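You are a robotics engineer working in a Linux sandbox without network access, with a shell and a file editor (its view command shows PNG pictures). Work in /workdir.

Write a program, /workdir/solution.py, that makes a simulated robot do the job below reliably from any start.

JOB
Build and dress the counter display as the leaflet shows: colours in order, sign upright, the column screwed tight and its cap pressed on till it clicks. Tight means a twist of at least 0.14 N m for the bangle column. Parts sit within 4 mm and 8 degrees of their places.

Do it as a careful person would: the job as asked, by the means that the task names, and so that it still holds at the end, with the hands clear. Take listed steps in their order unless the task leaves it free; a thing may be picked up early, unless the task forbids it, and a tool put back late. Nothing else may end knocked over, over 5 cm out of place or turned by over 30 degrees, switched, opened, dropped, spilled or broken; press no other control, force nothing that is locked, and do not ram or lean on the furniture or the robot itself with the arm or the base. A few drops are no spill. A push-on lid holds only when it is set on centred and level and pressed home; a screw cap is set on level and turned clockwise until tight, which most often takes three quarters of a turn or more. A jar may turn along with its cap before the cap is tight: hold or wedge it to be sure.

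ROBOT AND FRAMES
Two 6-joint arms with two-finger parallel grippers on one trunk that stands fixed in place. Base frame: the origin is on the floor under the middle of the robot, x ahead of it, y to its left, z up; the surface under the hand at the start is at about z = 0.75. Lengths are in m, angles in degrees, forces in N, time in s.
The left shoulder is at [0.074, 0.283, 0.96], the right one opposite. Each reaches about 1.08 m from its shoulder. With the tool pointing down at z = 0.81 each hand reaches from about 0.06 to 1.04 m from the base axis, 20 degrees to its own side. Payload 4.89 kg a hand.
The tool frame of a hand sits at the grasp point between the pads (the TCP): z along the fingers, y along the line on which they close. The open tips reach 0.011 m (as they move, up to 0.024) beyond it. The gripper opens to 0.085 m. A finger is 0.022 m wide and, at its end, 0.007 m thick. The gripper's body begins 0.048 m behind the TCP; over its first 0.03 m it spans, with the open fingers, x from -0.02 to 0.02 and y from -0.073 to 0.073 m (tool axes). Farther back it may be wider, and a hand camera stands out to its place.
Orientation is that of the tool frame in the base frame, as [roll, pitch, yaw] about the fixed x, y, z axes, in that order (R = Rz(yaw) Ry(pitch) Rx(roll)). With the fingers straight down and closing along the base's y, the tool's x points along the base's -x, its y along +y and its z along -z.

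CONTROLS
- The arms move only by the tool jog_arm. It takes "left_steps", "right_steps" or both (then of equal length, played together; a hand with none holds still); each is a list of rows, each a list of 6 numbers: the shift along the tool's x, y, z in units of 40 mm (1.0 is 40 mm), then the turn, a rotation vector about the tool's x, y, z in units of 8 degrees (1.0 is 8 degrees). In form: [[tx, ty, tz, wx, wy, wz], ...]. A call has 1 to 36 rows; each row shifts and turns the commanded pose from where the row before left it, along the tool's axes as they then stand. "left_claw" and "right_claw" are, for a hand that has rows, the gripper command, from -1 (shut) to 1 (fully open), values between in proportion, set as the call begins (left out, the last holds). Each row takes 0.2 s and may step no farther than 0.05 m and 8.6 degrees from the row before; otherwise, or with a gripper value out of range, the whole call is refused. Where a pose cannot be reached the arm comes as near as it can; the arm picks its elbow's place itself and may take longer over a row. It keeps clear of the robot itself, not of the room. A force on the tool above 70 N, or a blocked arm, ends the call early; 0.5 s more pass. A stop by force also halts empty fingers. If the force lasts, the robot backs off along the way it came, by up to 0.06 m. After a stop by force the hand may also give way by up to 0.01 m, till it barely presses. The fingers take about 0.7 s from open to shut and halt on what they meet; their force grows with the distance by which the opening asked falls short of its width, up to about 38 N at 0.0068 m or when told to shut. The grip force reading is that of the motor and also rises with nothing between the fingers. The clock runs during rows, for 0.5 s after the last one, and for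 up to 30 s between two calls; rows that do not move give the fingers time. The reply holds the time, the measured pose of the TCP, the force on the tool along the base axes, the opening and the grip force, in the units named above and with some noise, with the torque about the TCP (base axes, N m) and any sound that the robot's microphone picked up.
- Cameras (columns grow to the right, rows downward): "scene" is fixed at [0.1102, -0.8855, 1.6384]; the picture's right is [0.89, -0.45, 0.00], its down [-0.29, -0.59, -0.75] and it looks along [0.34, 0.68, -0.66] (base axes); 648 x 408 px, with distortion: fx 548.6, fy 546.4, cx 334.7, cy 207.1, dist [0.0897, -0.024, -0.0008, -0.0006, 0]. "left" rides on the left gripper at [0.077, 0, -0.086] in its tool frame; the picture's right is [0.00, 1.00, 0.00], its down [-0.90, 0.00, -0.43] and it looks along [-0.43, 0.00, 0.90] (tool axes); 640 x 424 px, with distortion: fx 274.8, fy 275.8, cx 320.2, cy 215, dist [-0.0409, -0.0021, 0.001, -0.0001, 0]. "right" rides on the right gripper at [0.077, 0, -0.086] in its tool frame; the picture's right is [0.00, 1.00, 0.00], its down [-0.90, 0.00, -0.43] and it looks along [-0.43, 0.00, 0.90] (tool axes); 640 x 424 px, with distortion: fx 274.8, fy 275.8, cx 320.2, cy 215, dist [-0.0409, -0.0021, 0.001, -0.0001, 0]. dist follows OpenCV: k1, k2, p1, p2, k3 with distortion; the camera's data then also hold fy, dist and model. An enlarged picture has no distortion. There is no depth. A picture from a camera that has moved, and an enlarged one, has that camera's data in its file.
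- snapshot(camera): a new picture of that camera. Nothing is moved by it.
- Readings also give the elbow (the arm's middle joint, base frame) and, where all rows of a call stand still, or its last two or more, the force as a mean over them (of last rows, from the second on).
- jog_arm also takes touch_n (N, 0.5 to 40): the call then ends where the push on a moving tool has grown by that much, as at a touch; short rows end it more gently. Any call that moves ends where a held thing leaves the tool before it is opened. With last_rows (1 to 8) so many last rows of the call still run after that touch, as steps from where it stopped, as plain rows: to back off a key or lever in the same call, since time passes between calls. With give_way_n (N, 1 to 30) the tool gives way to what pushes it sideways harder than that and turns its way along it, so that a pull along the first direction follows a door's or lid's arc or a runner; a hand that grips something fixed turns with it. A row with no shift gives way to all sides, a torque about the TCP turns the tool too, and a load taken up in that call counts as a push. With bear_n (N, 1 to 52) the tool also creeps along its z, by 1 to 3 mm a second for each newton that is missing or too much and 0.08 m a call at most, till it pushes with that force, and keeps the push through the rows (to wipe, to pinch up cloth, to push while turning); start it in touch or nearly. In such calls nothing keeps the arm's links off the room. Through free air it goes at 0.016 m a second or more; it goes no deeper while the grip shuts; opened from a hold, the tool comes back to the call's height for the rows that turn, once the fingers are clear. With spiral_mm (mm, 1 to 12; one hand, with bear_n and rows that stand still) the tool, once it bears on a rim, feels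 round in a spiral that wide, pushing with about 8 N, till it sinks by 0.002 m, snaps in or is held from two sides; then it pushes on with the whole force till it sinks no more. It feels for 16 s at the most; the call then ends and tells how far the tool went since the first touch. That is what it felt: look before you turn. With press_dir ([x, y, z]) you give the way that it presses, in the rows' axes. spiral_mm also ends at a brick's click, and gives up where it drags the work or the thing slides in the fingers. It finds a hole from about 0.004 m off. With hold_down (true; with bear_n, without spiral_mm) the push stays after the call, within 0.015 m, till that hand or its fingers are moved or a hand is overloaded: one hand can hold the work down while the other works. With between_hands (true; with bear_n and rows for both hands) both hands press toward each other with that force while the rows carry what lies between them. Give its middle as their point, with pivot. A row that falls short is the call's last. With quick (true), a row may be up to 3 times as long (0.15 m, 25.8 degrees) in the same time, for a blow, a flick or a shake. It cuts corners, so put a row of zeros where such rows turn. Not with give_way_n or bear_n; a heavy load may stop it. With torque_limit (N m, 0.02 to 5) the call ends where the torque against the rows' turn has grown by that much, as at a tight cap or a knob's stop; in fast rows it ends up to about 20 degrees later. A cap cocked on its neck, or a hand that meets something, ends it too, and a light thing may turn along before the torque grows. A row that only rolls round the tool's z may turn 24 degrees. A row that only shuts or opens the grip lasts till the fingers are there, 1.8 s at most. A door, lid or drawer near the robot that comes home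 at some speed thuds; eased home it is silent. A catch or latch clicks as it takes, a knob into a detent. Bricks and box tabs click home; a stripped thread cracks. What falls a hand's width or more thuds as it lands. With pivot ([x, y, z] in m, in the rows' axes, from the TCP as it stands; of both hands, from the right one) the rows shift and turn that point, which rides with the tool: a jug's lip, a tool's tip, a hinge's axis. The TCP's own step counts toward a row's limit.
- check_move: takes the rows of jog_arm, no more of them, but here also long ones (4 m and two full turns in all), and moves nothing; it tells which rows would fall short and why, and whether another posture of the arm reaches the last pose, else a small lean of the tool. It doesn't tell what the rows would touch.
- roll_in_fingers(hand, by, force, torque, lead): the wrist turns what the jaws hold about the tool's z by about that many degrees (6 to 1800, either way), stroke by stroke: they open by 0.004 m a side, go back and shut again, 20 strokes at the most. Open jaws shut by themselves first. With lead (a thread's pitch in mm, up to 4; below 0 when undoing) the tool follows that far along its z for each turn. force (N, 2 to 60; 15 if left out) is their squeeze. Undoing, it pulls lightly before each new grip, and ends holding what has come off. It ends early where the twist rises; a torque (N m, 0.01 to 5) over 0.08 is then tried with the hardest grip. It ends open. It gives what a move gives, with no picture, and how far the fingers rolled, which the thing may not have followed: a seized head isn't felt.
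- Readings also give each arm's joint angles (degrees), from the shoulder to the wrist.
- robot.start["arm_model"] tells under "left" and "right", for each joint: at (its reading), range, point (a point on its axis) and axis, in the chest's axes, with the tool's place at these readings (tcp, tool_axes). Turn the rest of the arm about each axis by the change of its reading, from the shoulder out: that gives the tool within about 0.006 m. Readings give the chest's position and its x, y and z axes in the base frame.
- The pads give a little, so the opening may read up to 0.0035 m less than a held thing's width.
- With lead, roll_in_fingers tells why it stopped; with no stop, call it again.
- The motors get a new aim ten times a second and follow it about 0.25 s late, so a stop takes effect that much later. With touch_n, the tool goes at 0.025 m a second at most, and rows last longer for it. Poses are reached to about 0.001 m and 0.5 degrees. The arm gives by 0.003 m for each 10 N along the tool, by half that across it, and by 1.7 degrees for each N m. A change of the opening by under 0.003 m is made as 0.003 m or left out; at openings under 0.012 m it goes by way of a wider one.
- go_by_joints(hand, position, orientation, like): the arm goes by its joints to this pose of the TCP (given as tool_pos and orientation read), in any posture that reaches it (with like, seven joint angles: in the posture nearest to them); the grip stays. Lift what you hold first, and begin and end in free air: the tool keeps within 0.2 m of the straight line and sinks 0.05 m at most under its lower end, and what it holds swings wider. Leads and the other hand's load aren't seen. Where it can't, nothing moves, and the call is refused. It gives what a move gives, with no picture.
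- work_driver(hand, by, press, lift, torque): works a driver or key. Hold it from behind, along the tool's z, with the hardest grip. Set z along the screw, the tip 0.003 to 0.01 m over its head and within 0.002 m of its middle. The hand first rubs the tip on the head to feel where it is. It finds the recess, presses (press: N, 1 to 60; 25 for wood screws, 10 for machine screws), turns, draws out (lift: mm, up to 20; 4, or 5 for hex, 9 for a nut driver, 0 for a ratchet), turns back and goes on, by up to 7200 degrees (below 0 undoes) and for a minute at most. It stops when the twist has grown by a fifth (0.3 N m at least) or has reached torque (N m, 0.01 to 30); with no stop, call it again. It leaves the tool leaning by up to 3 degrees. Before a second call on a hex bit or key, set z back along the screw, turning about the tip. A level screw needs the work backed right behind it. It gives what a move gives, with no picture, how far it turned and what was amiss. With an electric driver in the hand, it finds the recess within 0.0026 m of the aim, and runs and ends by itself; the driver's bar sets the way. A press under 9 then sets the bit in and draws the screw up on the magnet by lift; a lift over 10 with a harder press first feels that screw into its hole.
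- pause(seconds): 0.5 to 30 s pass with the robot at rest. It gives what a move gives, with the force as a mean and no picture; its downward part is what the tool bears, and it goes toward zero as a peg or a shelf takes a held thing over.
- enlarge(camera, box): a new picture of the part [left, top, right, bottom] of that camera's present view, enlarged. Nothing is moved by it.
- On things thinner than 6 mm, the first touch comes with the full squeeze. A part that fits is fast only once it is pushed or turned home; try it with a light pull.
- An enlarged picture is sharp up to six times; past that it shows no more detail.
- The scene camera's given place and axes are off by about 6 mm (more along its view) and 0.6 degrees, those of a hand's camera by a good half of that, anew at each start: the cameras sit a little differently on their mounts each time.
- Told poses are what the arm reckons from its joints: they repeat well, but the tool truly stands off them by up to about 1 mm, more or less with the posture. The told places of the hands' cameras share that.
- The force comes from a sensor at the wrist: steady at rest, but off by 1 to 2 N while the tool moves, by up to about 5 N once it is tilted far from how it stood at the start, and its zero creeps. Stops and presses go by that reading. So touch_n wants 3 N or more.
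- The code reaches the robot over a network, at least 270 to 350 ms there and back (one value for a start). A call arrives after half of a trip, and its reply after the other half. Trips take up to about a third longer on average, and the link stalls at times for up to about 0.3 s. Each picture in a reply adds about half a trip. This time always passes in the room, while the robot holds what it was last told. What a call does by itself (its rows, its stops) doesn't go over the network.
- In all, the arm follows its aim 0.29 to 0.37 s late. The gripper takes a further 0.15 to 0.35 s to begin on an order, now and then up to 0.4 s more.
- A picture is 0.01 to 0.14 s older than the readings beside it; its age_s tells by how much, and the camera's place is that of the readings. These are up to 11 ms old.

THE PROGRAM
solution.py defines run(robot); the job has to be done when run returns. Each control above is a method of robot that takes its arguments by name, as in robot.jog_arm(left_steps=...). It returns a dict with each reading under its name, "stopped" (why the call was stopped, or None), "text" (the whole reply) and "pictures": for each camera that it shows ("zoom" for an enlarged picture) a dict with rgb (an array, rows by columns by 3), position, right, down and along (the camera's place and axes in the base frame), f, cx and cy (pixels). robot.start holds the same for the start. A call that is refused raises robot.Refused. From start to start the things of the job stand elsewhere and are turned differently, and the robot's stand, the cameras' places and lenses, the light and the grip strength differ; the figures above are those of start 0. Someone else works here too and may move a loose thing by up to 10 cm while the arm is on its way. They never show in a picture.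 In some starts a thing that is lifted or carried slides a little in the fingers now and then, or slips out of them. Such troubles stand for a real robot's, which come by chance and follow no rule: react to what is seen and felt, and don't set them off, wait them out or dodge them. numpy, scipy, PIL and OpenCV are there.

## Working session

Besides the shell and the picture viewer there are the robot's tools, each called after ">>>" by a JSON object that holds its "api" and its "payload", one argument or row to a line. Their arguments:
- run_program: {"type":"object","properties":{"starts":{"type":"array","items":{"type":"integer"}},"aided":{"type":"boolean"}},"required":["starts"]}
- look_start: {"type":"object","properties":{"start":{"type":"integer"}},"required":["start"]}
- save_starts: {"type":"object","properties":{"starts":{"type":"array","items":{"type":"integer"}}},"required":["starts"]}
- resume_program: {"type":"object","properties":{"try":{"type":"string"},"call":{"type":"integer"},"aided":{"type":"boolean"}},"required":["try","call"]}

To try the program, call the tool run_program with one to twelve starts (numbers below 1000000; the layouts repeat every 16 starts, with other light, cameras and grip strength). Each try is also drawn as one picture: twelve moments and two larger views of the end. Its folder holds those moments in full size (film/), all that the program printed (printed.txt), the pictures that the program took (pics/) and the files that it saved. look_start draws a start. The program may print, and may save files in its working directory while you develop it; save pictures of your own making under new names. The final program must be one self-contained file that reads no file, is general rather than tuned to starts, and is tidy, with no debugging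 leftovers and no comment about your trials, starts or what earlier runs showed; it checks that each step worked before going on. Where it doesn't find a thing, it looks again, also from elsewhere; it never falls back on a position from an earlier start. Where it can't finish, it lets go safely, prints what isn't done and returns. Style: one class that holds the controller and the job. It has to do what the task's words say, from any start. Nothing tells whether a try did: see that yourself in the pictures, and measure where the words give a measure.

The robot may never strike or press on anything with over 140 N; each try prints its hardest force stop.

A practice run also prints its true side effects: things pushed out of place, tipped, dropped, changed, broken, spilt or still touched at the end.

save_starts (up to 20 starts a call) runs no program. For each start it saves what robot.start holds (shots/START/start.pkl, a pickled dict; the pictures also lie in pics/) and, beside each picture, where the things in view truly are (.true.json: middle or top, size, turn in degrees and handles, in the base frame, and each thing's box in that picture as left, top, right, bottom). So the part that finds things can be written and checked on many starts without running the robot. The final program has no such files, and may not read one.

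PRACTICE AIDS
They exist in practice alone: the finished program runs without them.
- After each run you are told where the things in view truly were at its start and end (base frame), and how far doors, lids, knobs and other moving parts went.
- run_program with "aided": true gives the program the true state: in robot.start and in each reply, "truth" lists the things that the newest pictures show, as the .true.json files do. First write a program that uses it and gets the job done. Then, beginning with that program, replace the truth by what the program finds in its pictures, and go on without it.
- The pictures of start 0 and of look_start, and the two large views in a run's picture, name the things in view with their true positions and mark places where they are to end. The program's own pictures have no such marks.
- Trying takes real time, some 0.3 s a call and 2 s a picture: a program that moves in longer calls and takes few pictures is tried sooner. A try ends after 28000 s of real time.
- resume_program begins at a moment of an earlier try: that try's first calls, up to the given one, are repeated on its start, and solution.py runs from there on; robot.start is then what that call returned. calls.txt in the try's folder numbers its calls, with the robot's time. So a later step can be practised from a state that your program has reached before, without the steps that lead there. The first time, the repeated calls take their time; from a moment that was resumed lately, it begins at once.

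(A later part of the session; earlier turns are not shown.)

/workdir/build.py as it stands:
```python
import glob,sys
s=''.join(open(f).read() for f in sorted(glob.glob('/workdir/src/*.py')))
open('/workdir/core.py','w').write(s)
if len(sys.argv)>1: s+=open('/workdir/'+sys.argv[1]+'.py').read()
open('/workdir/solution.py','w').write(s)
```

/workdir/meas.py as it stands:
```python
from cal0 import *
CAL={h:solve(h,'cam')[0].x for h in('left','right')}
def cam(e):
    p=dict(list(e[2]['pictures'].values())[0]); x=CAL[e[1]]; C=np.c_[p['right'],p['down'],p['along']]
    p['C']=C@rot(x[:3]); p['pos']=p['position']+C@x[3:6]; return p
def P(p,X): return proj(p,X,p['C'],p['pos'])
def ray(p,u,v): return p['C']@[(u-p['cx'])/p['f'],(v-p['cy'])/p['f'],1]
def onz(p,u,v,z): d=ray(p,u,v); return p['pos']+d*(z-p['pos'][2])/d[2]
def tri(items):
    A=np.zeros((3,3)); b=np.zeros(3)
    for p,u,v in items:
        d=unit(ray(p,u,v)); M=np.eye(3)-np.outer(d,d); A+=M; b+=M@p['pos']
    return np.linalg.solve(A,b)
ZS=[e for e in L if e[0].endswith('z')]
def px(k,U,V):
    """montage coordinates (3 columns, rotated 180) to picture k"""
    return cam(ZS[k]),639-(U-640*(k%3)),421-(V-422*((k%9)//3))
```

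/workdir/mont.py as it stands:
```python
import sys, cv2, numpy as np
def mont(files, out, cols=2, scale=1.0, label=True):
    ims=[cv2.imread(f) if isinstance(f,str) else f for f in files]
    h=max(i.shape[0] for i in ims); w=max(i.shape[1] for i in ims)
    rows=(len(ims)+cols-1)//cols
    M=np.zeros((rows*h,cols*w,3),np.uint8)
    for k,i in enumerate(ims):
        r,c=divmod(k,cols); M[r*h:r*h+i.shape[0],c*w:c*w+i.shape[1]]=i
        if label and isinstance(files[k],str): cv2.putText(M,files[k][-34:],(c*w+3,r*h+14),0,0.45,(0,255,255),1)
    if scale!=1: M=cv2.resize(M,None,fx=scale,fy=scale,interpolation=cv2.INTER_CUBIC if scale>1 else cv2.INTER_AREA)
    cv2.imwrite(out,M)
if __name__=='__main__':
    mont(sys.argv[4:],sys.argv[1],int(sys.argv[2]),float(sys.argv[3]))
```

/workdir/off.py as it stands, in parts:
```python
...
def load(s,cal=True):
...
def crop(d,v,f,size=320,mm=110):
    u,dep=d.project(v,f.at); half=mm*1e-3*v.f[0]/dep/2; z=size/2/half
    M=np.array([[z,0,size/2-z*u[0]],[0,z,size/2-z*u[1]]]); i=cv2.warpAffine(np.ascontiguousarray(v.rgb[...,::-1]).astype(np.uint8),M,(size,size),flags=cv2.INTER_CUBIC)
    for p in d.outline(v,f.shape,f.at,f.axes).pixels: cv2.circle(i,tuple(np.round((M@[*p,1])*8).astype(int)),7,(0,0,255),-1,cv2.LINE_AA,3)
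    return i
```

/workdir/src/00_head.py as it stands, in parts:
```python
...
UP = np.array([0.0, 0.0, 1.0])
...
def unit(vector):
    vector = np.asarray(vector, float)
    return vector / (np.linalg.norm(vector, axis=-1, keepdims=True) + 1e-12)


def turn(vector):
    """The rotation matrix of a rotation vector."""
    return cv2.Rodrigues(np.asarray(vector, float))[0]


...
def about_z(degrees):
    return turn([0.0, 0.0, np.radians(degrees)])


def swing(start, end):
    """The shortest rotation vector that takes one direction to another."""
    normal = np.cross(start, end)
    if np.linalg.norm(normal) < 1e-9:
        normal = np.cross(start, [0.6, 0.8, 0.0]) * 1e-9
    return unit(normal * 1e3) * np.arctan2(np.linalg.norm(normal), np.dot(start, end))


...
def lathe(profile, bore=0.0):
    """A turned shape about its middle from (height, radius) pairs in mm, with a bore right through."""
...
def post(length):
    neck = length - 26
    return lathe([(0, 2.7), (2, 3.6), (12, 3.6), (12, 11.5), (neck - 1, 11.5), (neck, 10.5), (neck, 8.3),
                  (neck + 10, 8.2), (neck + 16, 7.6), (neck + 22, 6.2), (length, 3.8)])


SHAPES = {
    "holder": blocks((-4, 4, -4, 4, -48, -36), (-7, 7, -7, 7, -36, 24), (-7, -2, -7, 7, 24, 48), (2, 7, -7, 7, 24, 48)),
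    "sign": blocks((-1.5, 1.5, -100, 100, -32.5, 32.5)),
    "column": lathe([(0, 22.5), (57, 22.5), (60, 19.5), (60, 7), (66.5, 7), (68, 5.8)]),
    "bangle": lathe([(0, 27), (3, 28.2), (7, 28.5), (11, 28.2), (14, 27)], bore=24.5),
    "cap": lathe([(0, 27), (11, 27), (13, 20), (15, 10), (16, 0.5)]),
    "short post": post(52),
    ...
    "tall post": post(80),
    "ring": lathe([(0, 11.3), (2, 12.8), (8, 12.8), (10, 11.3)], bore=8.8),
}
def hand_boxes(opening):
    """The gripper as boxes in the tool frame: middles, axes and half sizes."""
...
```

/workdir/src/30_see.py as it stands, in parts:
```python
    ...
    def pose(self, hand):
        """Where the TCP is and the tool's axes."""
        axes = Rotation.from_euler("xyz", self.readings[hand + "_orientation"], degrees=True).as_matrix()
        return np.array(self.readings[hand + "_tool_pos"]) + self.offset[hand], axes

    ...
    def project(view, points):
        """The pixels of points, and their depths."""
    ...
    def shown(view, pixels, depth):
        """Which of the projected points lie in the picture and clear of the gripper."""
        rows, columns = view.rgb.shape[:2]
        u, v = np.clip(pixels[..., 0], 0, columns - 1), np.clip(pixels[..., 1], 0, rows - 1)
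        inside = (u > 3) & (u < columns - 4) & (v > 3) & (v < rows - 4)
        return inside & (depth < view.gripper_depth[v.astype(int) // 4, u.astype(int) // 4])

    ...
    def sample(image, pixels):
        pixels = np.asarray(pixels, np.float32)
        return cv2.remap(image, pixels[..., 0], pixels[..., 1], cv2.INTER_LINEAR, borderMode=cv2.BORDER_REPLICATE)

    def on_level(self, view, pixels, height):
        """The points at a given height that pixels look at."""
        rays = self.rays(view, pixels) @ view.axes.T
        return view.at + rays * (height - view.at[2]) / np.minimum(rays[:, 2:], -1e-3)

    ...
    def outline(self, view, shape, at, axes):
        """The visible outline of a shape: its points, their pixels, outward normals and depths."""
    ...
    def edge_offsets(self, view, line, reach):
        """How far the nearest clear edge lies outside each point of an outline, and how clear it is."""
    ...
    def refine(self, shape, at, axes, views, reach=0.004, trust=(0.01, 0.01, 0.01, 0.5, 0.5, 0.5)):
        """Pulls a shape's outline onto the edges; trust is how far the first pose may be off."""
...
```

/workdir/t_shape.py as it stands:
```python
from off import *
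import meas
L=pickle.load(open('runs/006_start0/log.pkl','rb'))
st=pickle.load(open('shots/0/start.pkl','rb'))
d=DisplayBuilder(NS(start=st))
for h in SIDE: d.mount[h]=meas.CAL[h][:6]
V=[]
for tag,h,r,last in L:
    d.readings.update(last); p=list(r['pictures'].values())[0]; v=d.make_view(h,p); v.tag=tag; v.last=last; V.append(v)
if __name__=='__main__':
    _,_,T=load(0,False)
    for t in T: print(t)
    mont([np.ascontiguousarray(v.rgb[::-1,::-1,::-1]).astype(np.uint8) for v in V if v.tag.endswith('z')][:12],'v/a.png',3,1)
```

View /workdir/v/a.png

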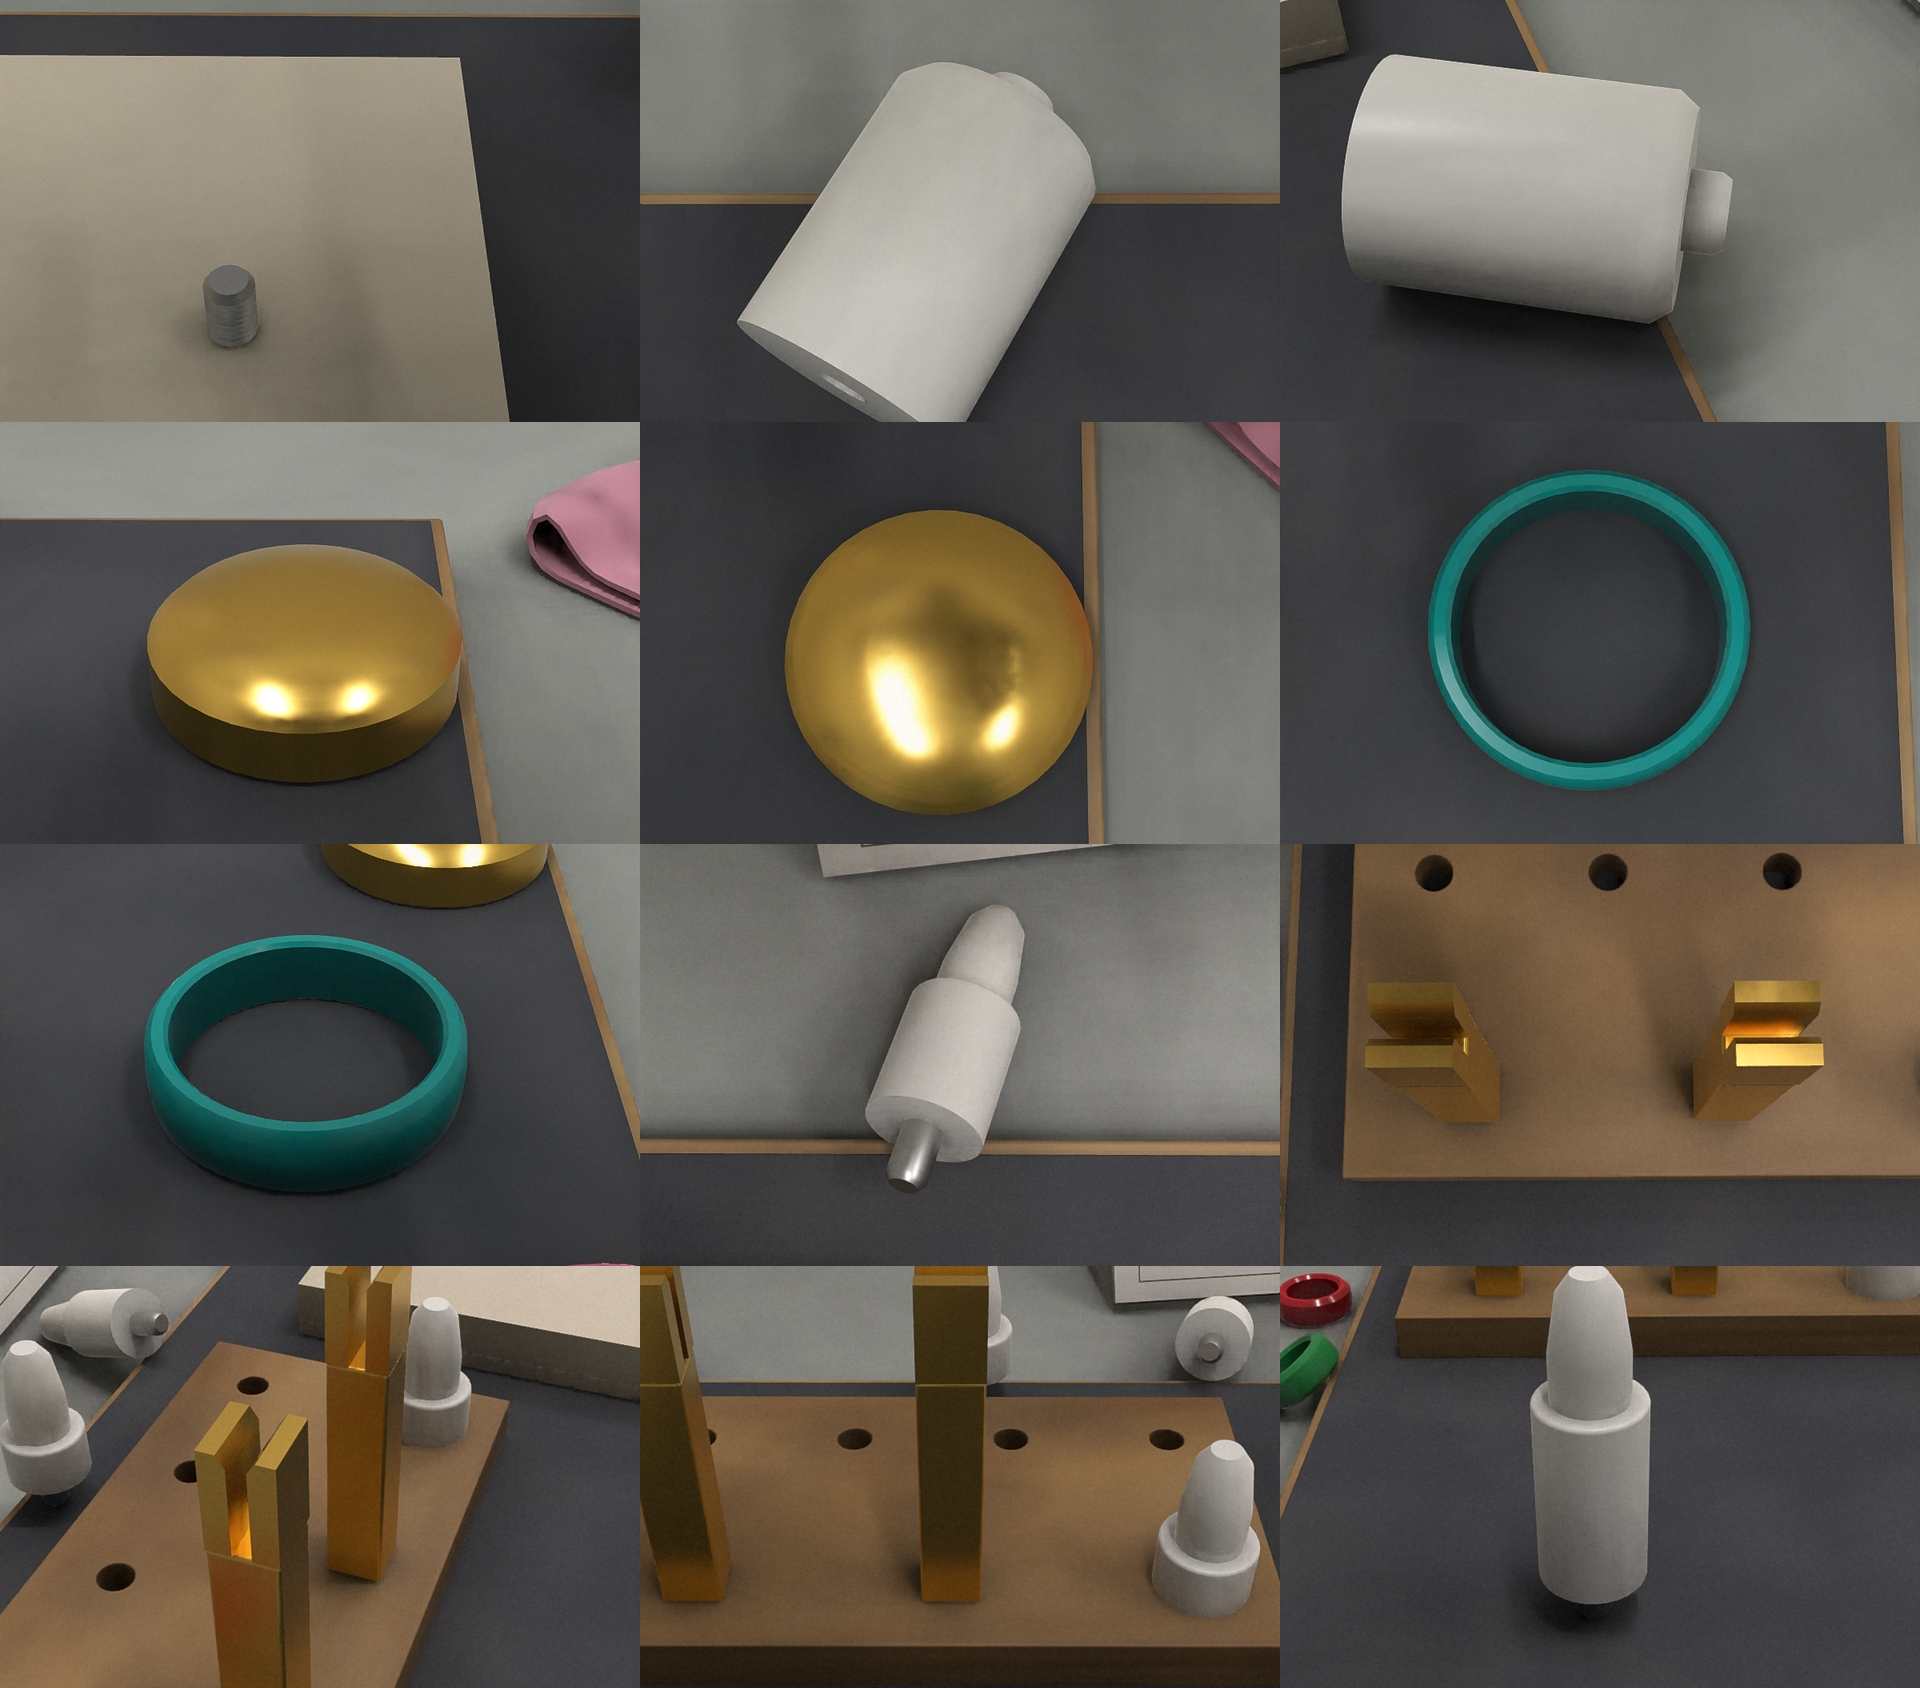

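```bash
cd /workdir && cat > t_shape2.py <<'E'
from t_shape import *
import sys
def ax(yaw,tilt): return about_z(yaw)@turn([0,np.radians(tilt),0])
def fit(name,at,axes,ks,reach=0.004,sh=None):
    sh=sh or SHAPES[name]
    f=d.refine(sh,np.array(at,float),axes,[V[k] for k in ks],reach=reach)
    f=d.refine(sh,f.at,f.axes,[V[k] for k in ks],reach=0.002)
    print(name,f.at,f.axes[:,2],round(f.score,2)); f.ks=ks; return f
import meas
def guess(k,u,v,z): return d.on_level(V[k],np.array([[639-u,421-v]]),z)[0]
F=[]
c=guess(10,1520-1280,190,0.7845); 
a=unit(guess(10,1720-1280,210,0.7845)-guess(10,1360-1280,170,0.7845))
F.append(fit('column',c,turn(swing(UP,a)),[8,10]))
F.append(fit('cap',guess(14,940-640,662-422,0.77),np.eye(3),[12,14]))
F.append(fit('bangle',[0.62,-0.26,0.769],np.eye(3),[16,18]))
a=unit(guess(26,1000-640,915-844,0.755)-guess(26,905-640,1185-844,0.778))
F.append(fit('medium post',[0.784,0.223,0.766],turn(swing(UP,a)),[26,30,32]))
F.append(fit('holder',[0.66,0.37,0.812],np.eye(3),[28,30,32]))
F.append(fit('tall post',[0.527,0.34,0.802],np.eye(3),[34,19,20,21,22,23,24]))
F.append(fit('short post',[0.754,0.304,0.788],np.eye(3),[30,19,20,21,22,23,24]))
F.append(fit('ring',[0.517,0.189,0.767],np.eye(3),[36,38]))
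F.append(fit('ring',[0.634,0.43,0.761],ax(90,34),[34,36,38]))
if __name__=='__main__':
    ims=[]
    for f in F:
        for k in f.ks:
            if V[k].tag.endswith('z') and len(d.outline(V[k],f.shape,f.at,f.axes).points)>10: ims.append(crop(d,V[k],f,480,np.linalg.norm(f.shape.size)*1000*0.95)[::-1,::-1])
    mont(ims,'v/a.png',4)
E
python3 t_shape2.py
```

```text
column [ 0.7401 -0.1725  0.7848] [ 0.8679 -0.4968  0.0041] 0.47
cap [ 0.7044 -0.289   0.7716] [-0.0015  0.0069  1.    ] 0.79
bangle [ 0.6201 -0.2591  0.7695] [-0.0064  0.0058  1.    ] 0.85
medium post [0.7837 0.2233 0.7666] [ 0.8868 -0.2809 -0.3671] 0.79
holder [0.6595 0.3704 0.8116] [-0.0053 -0.0028  1.    ] 0.75
tall post [0.5255 0.3399 0.802 ] [-0.0112  0.0025  0.9999] 0.71
short post [0.7525 0.3046 0.7879] [0.0002 0.0027 1.    ] 0.65
ring [0.5165 0.1894 0.7663] [-0.0681  0.0243  0.9974] 0.84
ring [0.6391 0.4316 0.7582] [0.0041 0.5572 0.8303] 0.79
```

View /workdir/v/a.png

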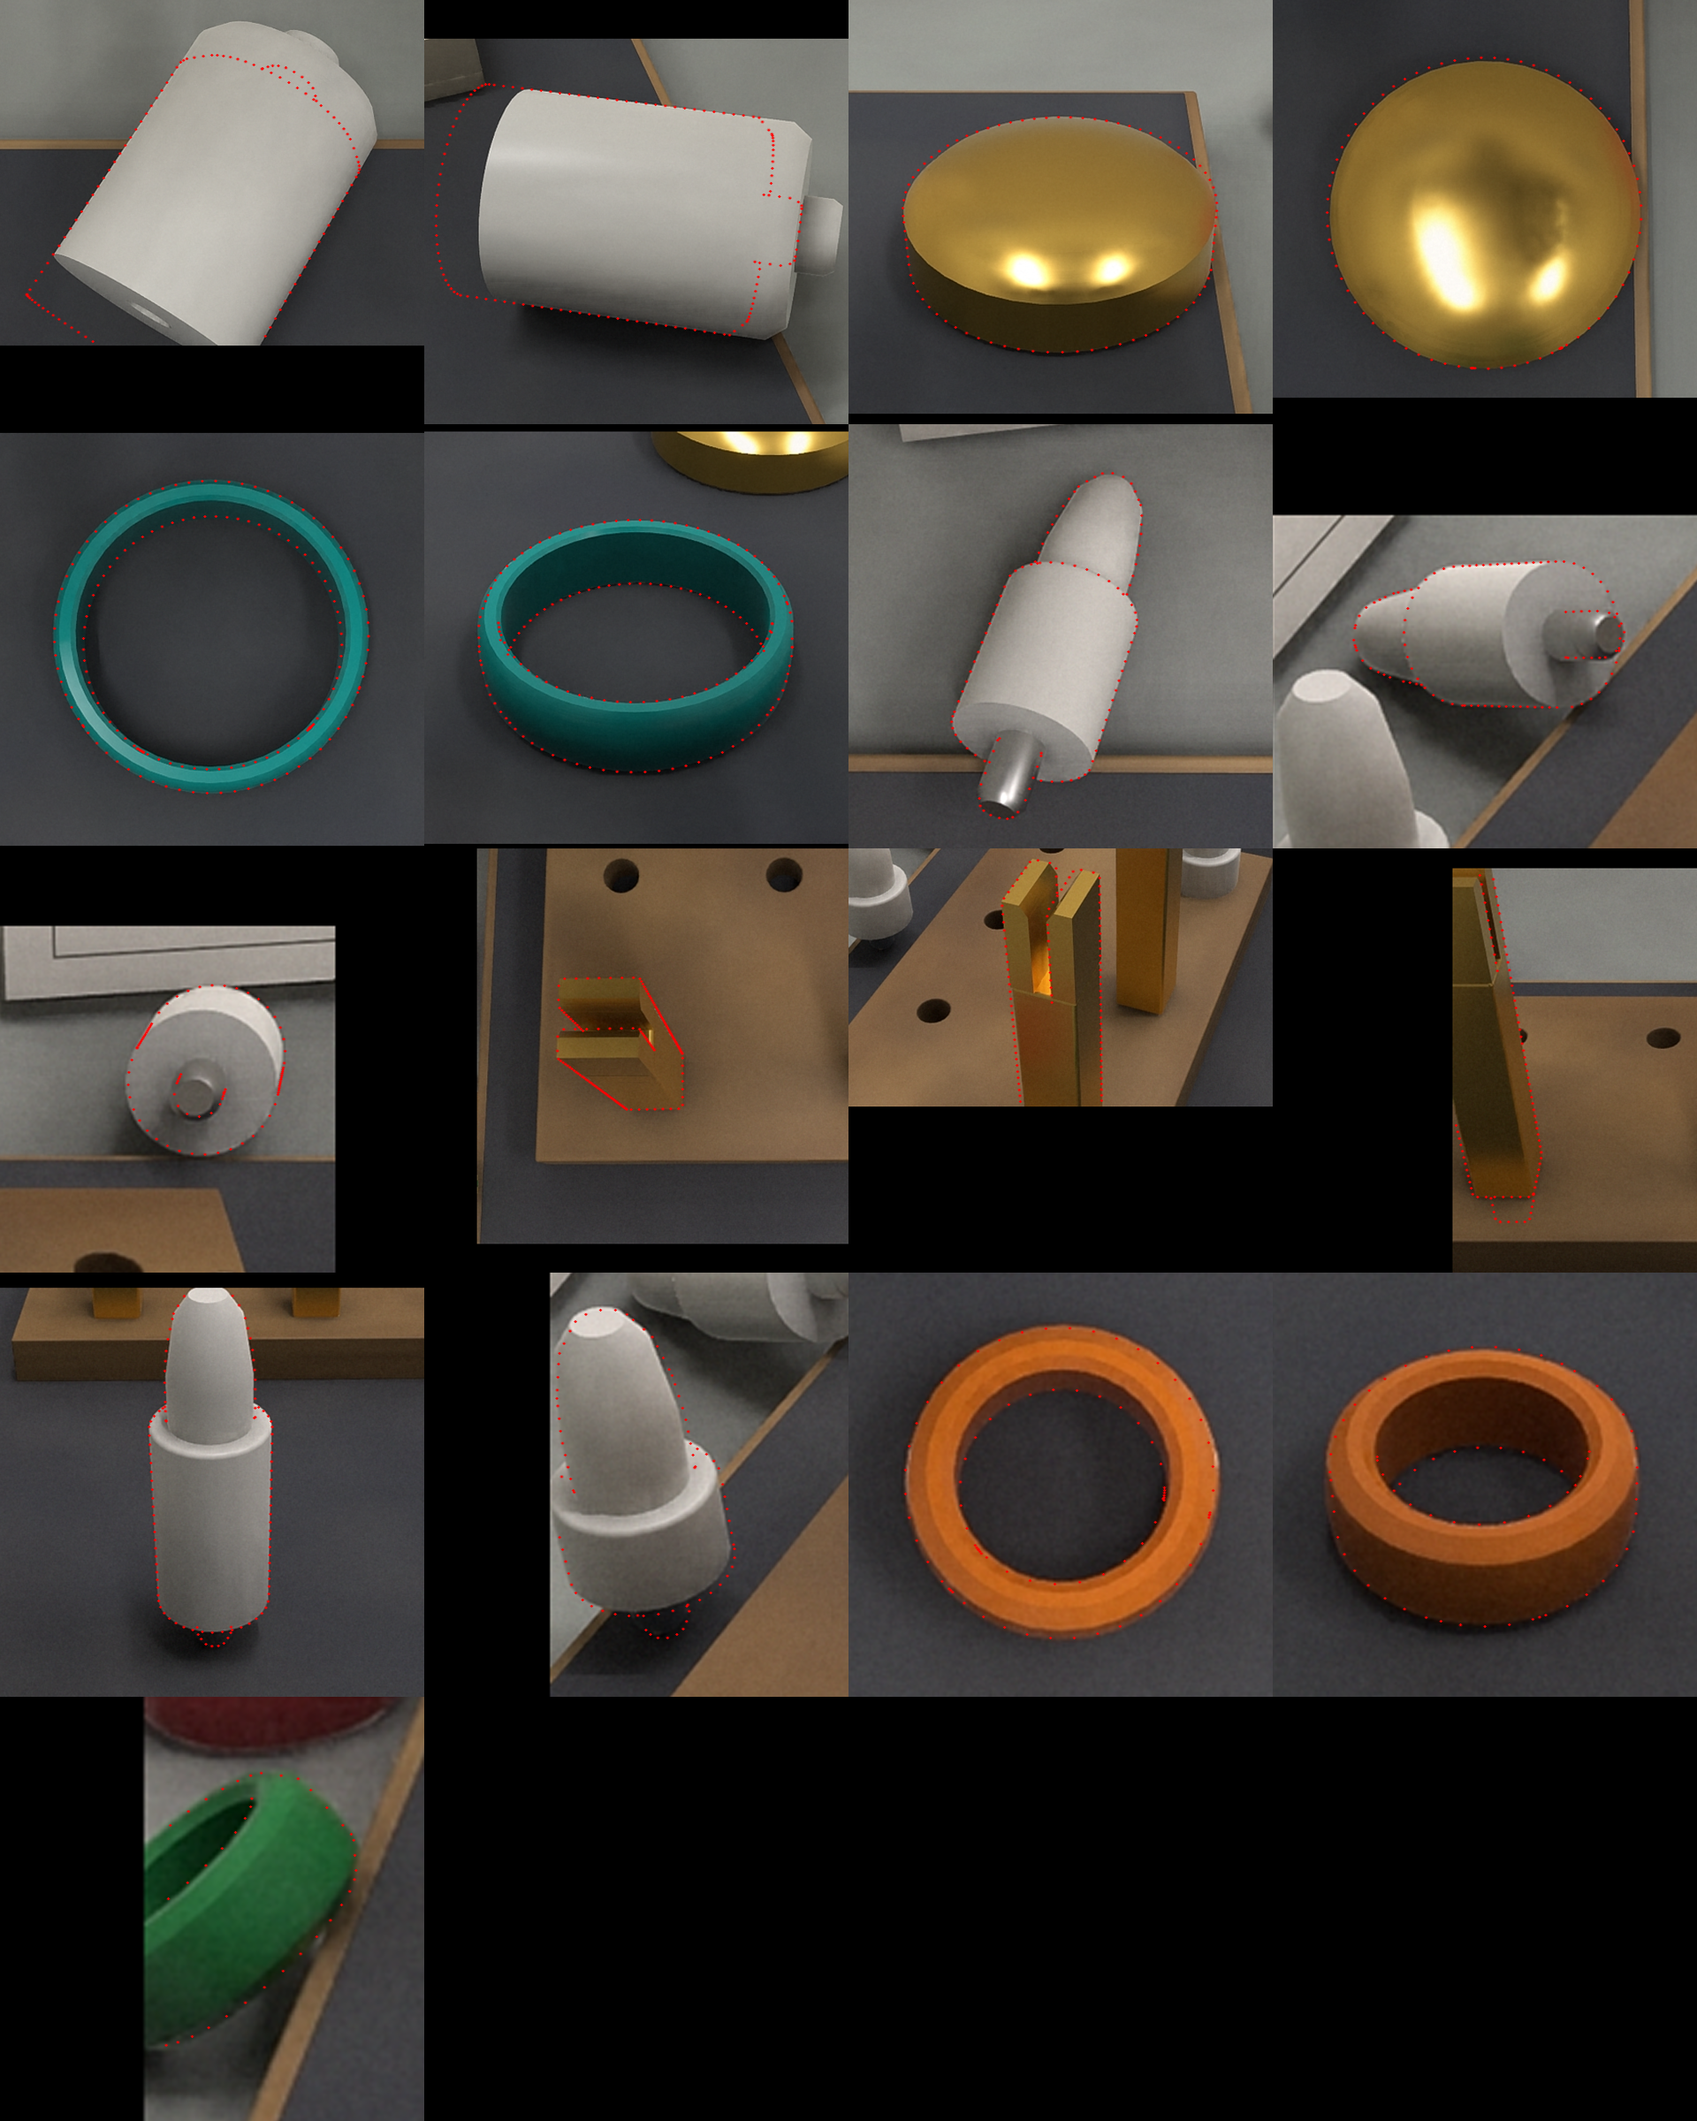

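```bash
cd /workdir && cat > t_shape3.py <<'E'
from t_shape2 import *
def tune(f,mk,x,ks=None):
    ks=[k for k in (ks or f.ks) if V[k].tag.endswith('z')]; vs=[V[k] for k in ks]; x=np.array(x,float)
    def sc(x,f):
        g=d.refine(mk(x),f.at,f.axes,vs,reach=0.001)
        e=[]
        for v in vs:
            l=d.outline(v,g.shape,g.at,g.axes)
            if len(l.points)>5:
                o,c=d.edge_offsets(v,l,0.0005); e+=list(c*np.exp(-0.5*(o/0.0003)**2))
        return np.mean(e),g
    best,f=sc(x,f)
    for step in (0.5,0.25):
      for it in range(2):
        for i in range(len(x)):
            for s in (1,-1):
                while 1:
                    y=x.copy(); y[i]+=s*step; b,g=sc(y,f)
                    if b>best+1e-3: best,f,x=b,g,y
                    else: break
    print(x,round(best,2),f.at,f.axes[:,2]); f.ks=ks; return f
col=F[0]; col=fit('column',col.at+col.axes[:,2]*0.0075,col.axes,[8,10])
G=[tune(col,lambda x:lathe([(0,x[0]),(x[1],x[0]),(x[2],x[3]),(x[2],x[4]),(x[5]-1.5,x[4]),(x[5],x[4]-1.2)]),[22.5,57,60,19.5,7,68]),
tune(F[1],lambda x:lathe([(0,x[0]),(x[1],x[0]),(x[2],20),(x[3],10),(x[3]+1,0.5)]),[26.5,11,13,15]),
tune(F[2],lambda x:lathe([(0,x[0]),(3,x[1]),(7,x[2]),(11,x[1]),(14,x[0])],bore=x[3]),[27,28.2,28.5,24.5]),
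tune(F[7],lambda x:lathe([(0,x[0]),(2,x[1]),(8,x[1]),(10,x[0])],bore=x[2]),[11.3,12.8,8.8]),
tune(F[3],lambda x:lathe([(0,x[0]),(2,x[1]),(12,x[1]),(12,x[2]),(39,x[2]),(40,x[2]-1),(40,x[3]),(50,x[4]),(56,x[5]),(62,x[6]),(66,x[7])]),[2.7,3.6,11.5,8.3,8.2,7.6,6.2,3.8]),
tune(F[5],lambda x:lathe([(0,x[0]),(2,x[1]),(12,x[1]),(12,x[2]),(53,x[2]),(54,x[2]-1),(54,x[3]),(64,x[4]),(70,x[5]),(76,x[6]),(80,x[7])]),[2.7,3.6,11.5,8.3,8.2,7.6,6.2,3.8])]
ims=[]
for f in G:
    for k in f.ks:
        if len(d.outline(V[k],f.shape,f.at,f.axes).points)>10: ims.append(crop(d,V[k],f,480,np.linalg.norm(f.shape.size)*1000*0.95)[::-1,::-1])
mont(ims[:4],'v/a.png',4)
# gripper overlay
ims=[]
for k in (41,43,45,42,44,46):
    v=V[k]; i=np.ascontiguousarray(v.rgb[...,::-1]).astype(np.uint8); i=np.clip(i*1.6,0,255).astype(np.uint8)
    at=np.array(v.last[v.hand+'_tool_pos']); R=Rotation.from_euler('xyz',v.last[v.hand+'_orientation'],degrees=True).as_matrix()
    for m,A,h in list(zip(*hand_boxes(v.opening)))[:-3]:
        C=np.array([m+A@(h*s) for s in itertools.product((-1,1),repeat=3)]); u,_=d.project(v,at+C@R.T)
        for a in range(8):
            for b in (1,2,4):
                if not a&b: cv2.line(i,tuple(u[a].round().astype(int)),tuple(u[a|b].round().astype(int)),(0,255,255),1,cv2.LINE_AA)
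    ims.append(i[::-1,::-1])
mont(ims,'v/b.png',3)
E
python3 t_shape3.py | tail -7
```

```text
column [ 0.7476 -0.177   0.7852] [ 0.8629 -0.5049  0.0203] 0.78
[22.5  55.5  59.5  20.25  7.75 68.  ] 0.8 [ 0.7476 -0.1769  0.7851] [ 0.8644 -0.5026  0.0157]
[26.5  12.25 13.   15.  ] 0.82 [ 0.7039 -0.2892  0.7714] [0.0074 0.0246 0.9997]
[27.25 28.45 28.5  24.  ] 0.86 [ 0.6202 -0.259   0.769 ] [-0.0176 -0.0016  0.9998]
[11.05 13.05  8.8 ] 0.81 [0.5167 0.1893 0.7662] [-0.0582  0.0014  0.9983]
[ 2.7  4.1 11.5  7.3  8.2  7.1  6.2  2.8] 0.75 [0.7838 0.2233 0.7666] [ 0.8879 -0.282  -0.3634]
[ 2.45  4.1  11.5   8.05  7.95  7.1   5.95  3.05] 0.94 [0.5257 0.34   0.8022] [0.0081 0.0018 1.    ]
```

View /workdir/v/a.png

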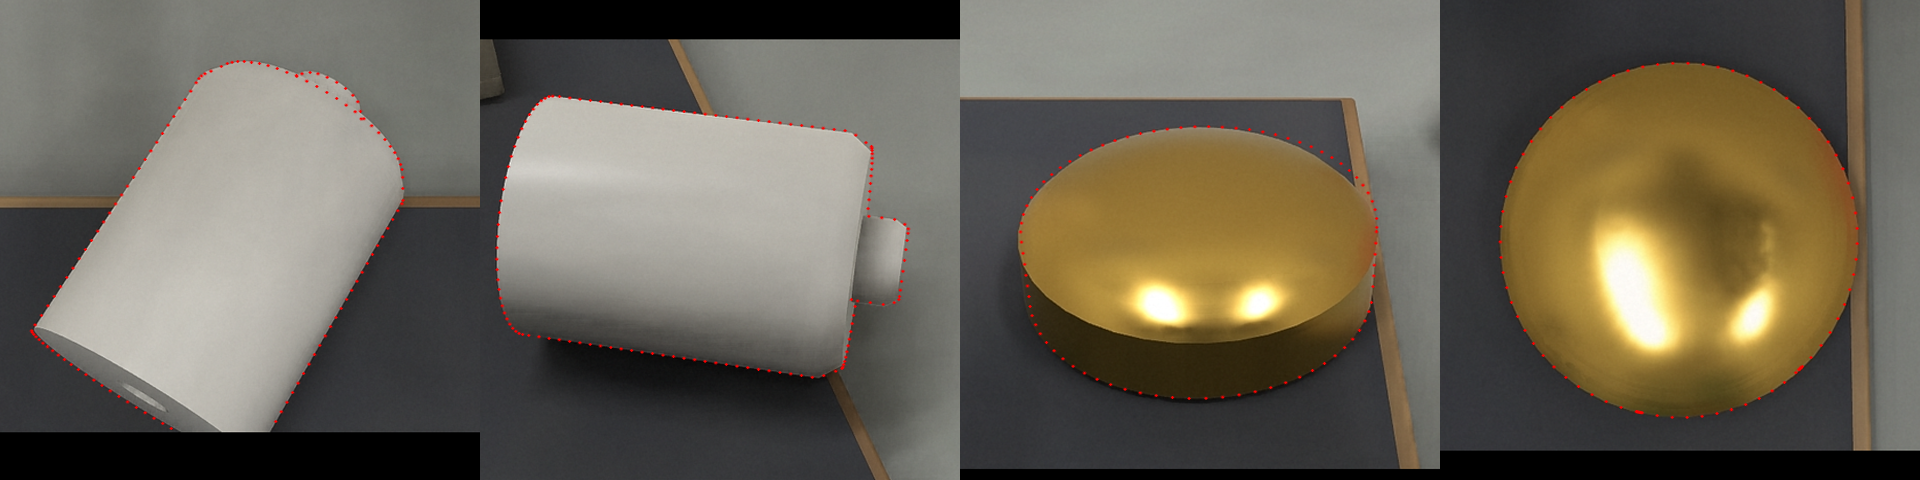

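View /workdir/v/b.png

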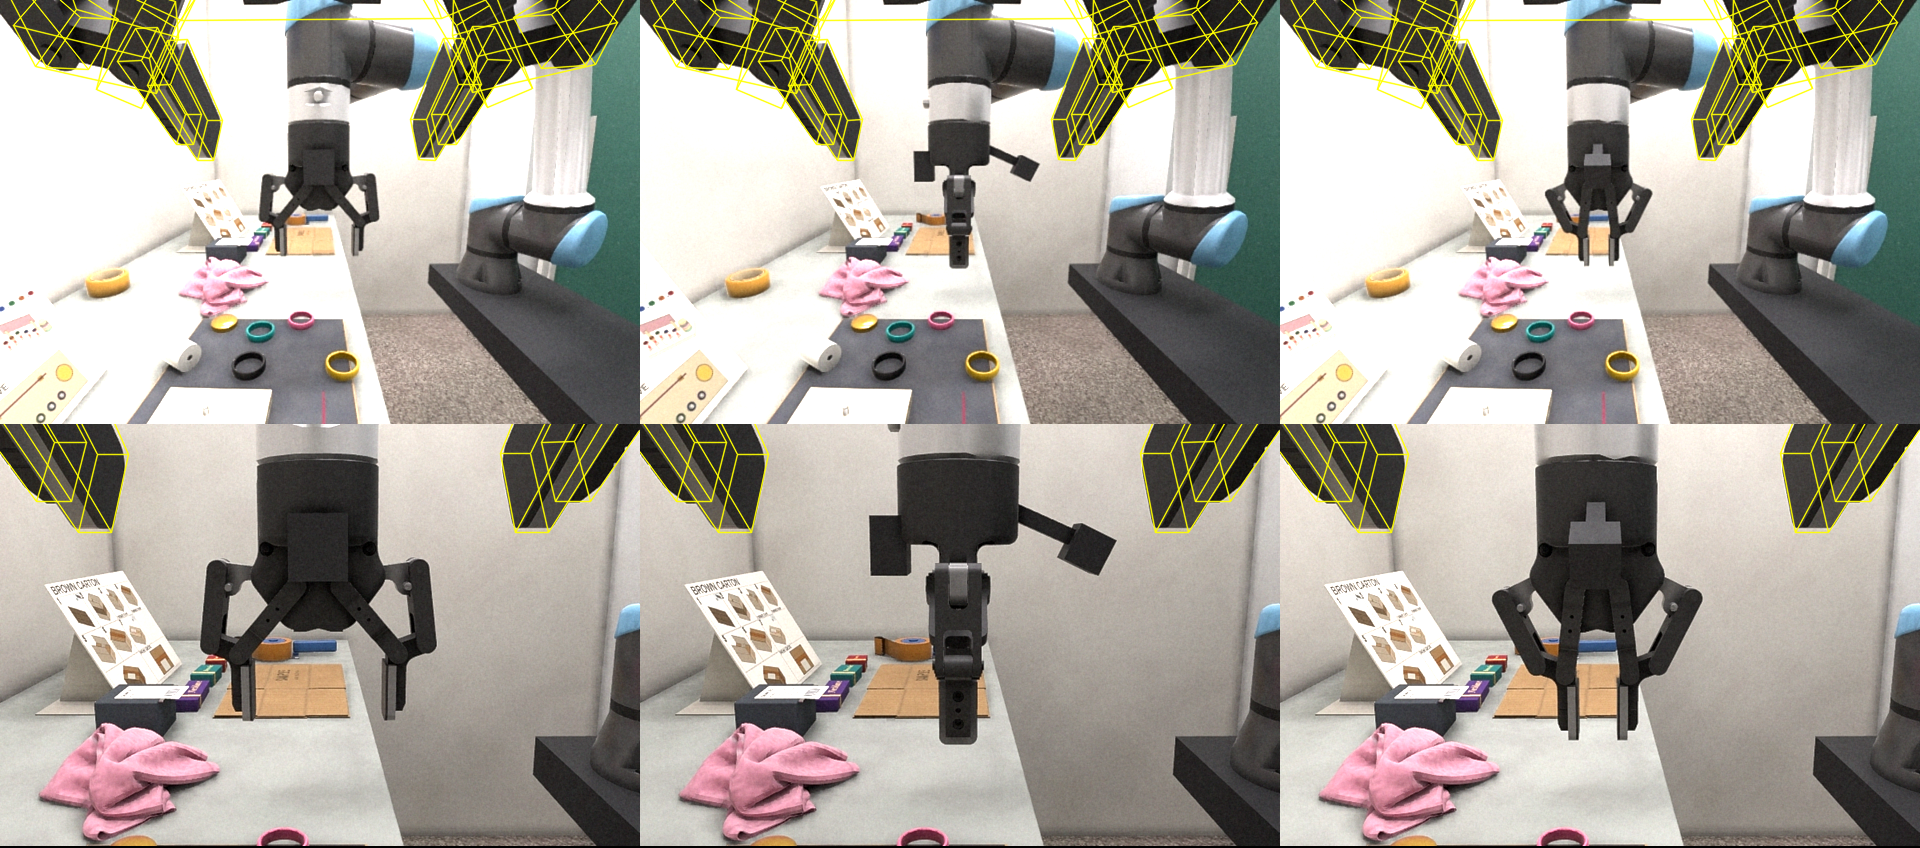

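```bash
cd /workdir && python3 - <<'E'
from off import *
seen={}
for s in range(16):
    d,V,T=load(s,False)
    for t in T:
        if t['name'] in('bangle column','column cap','display base','display work board'): print(s,t) if (s<3 or t['name']=='column cap') else 0
        seen.setdefault(t['name'],set()).add(tuple(t['size']))
print(seen)
E
cat runs/008_start4/calls.txt | head -20; ls runs/008_start4 runs/008_start4/film | head -40
```

```text
{'short ring post': {(0.023, 0.023, 0.052)}, 'resin ring': {(0.026, 0.025, 0.01)}, 'medium ring post': {(0.023, 0.023, 0.066)}, 'tall ring post': {(0.023, 0.023, 0.08)}, 'sign holder': {(0.014, 0.014, 0.096)}, 'display sign': {(0.2, 0.003, 0.065)}, 'small resin bangle': {(0.057, 0.057, 0.014)}}
1 2.0 s jog_arm
2 4.3 s jog_arm
3 5.7 s jog_arm
4 6.0 s snapshot
5 9.2 s jog_arm
6 11.3 s jog_arm
7 11.7 s snapshot
8 14.8 s jog_arm
9 17.0 s jog_arm
10 17.3 s snapshot
11 19.6 s jog_arm
12 20.9 s jog_arm
13 21.3 s snapshot
14 23.2 s jog_arm
15 24.5 s jog_arm
16 24.8 s snapshot
17 28.1 s jog_arm
18 29.5 s jog_arm
19 29.8 s snapshot
20 32.7 s jog_arm
runs/008_start4:
calls.txt
film
film.png
log.pkl
pics
printed.txt
solution.py

runs/008_start4/film:
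00_0s.png
01_6s.png
02_17s.png
03_23s.png
04_29s.png
05_47s.png
06_53s.png
07_64s.png
08_70s.png
09_77s.png
10_94s.png
11_99s.png
```

```bash
cd /workdir && python3 - <<'E'
import re
s=open('src/00_head.py').read()
s=s.replace('''lathe([(0, 2.7), (2, 3.6), (12, 3.6), (12, 11.5), (neck - 1, 11.5), (neck, 10.5), (neck, 8.3),
                  (neck + 10, 8.2), (neck + 16, 7.6), (neck + 22, 6.2), (length, 3.8)])''','''lathe([(0, 2.5), (2, 4), (12, 4), (12, 11.5), (neck - 1, 11.5), (neck, 10.5), (neck, 8),
                  (neck + 10, 8), (neck + 16, 7.1), (neck + 22, 6), (length, 3.2)])''')
s=s.replace("[(0, 22.5), (57, 22.5), (60, 19.5), (60, 7), (66.5, 7), (68, 5.8)]","[(0, 22.5), (56, 22.5), (59.5, 20.2), (59.5, 7.7), (66.5, 7.7), (68, 6.5)]")
s=s.replace("[(0, 27), (3, 28.2), (7, 28.5), (11, 28.2), (14, 27)], bore=24.5","[(0, 27.2), (3, 28.4), (11, 28.4), (14, 27.2)], bore=24")
s=s.replace("[(0, 27), (11, 27), (13, 20), (15, 10), (16, 0.5)]","[(0, 26.5), (12, 26.5), (14.5, 20), (17, 10), (18, 0.5)]")
s=s.replace("[(0, 11.3), (2, 12.8), (8, 12.8), (10, 11.3)]","[(0, 11.1), (2, 12.9), (8, 12.9), (10, 11.1)]")
open('src/00_head.py','w').write(s)
E
python3 build.py && cat > t_ortho.py <<'E'
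from off import *
import sys
def ortho(d,V,z=0.765):
    gx,gy=np.meshgrid(np.arange(0.32,-0.3,-0.0015),np.arange(0.56,-0.56,-0.0015),indexing='ij')
    P=np.dstack([gx+d.base.at[0],gy+d.base.at[1],gx*0+z]); best=np.full(gx.shape,9.); out=np.zeros(gx.shape+(3,),np.float32)
    for v in V:
        u,dep=d.project(v,P); ok=d.shown(v,u,dep); dist=np.where(ok,np.linalg.norm(P[...,:2]-v.at[:2],axis=2),9)
        m=dist<best; out[m]=d.sample(v.rgb,u)[m]; best=np.minimum(best,dist)
    return out[...,::-1].astype(np.uint8)
if __name__=='__main__':
    ims=[]
    for s in map(int,sys.argv[1:]):
        d,V,T=load(s); i=ortho(d,[v for v in V if v.tag=='sur']).copy(); cv2.putText(i,str(s),(5,25),0,1,(0,255,255),2); ims.append(i)
    mont(ims,'v/a.png',2)
E
python3 t_ortho.py 1 2 5 7 9 10 13 14
```

```text
(no output)
```

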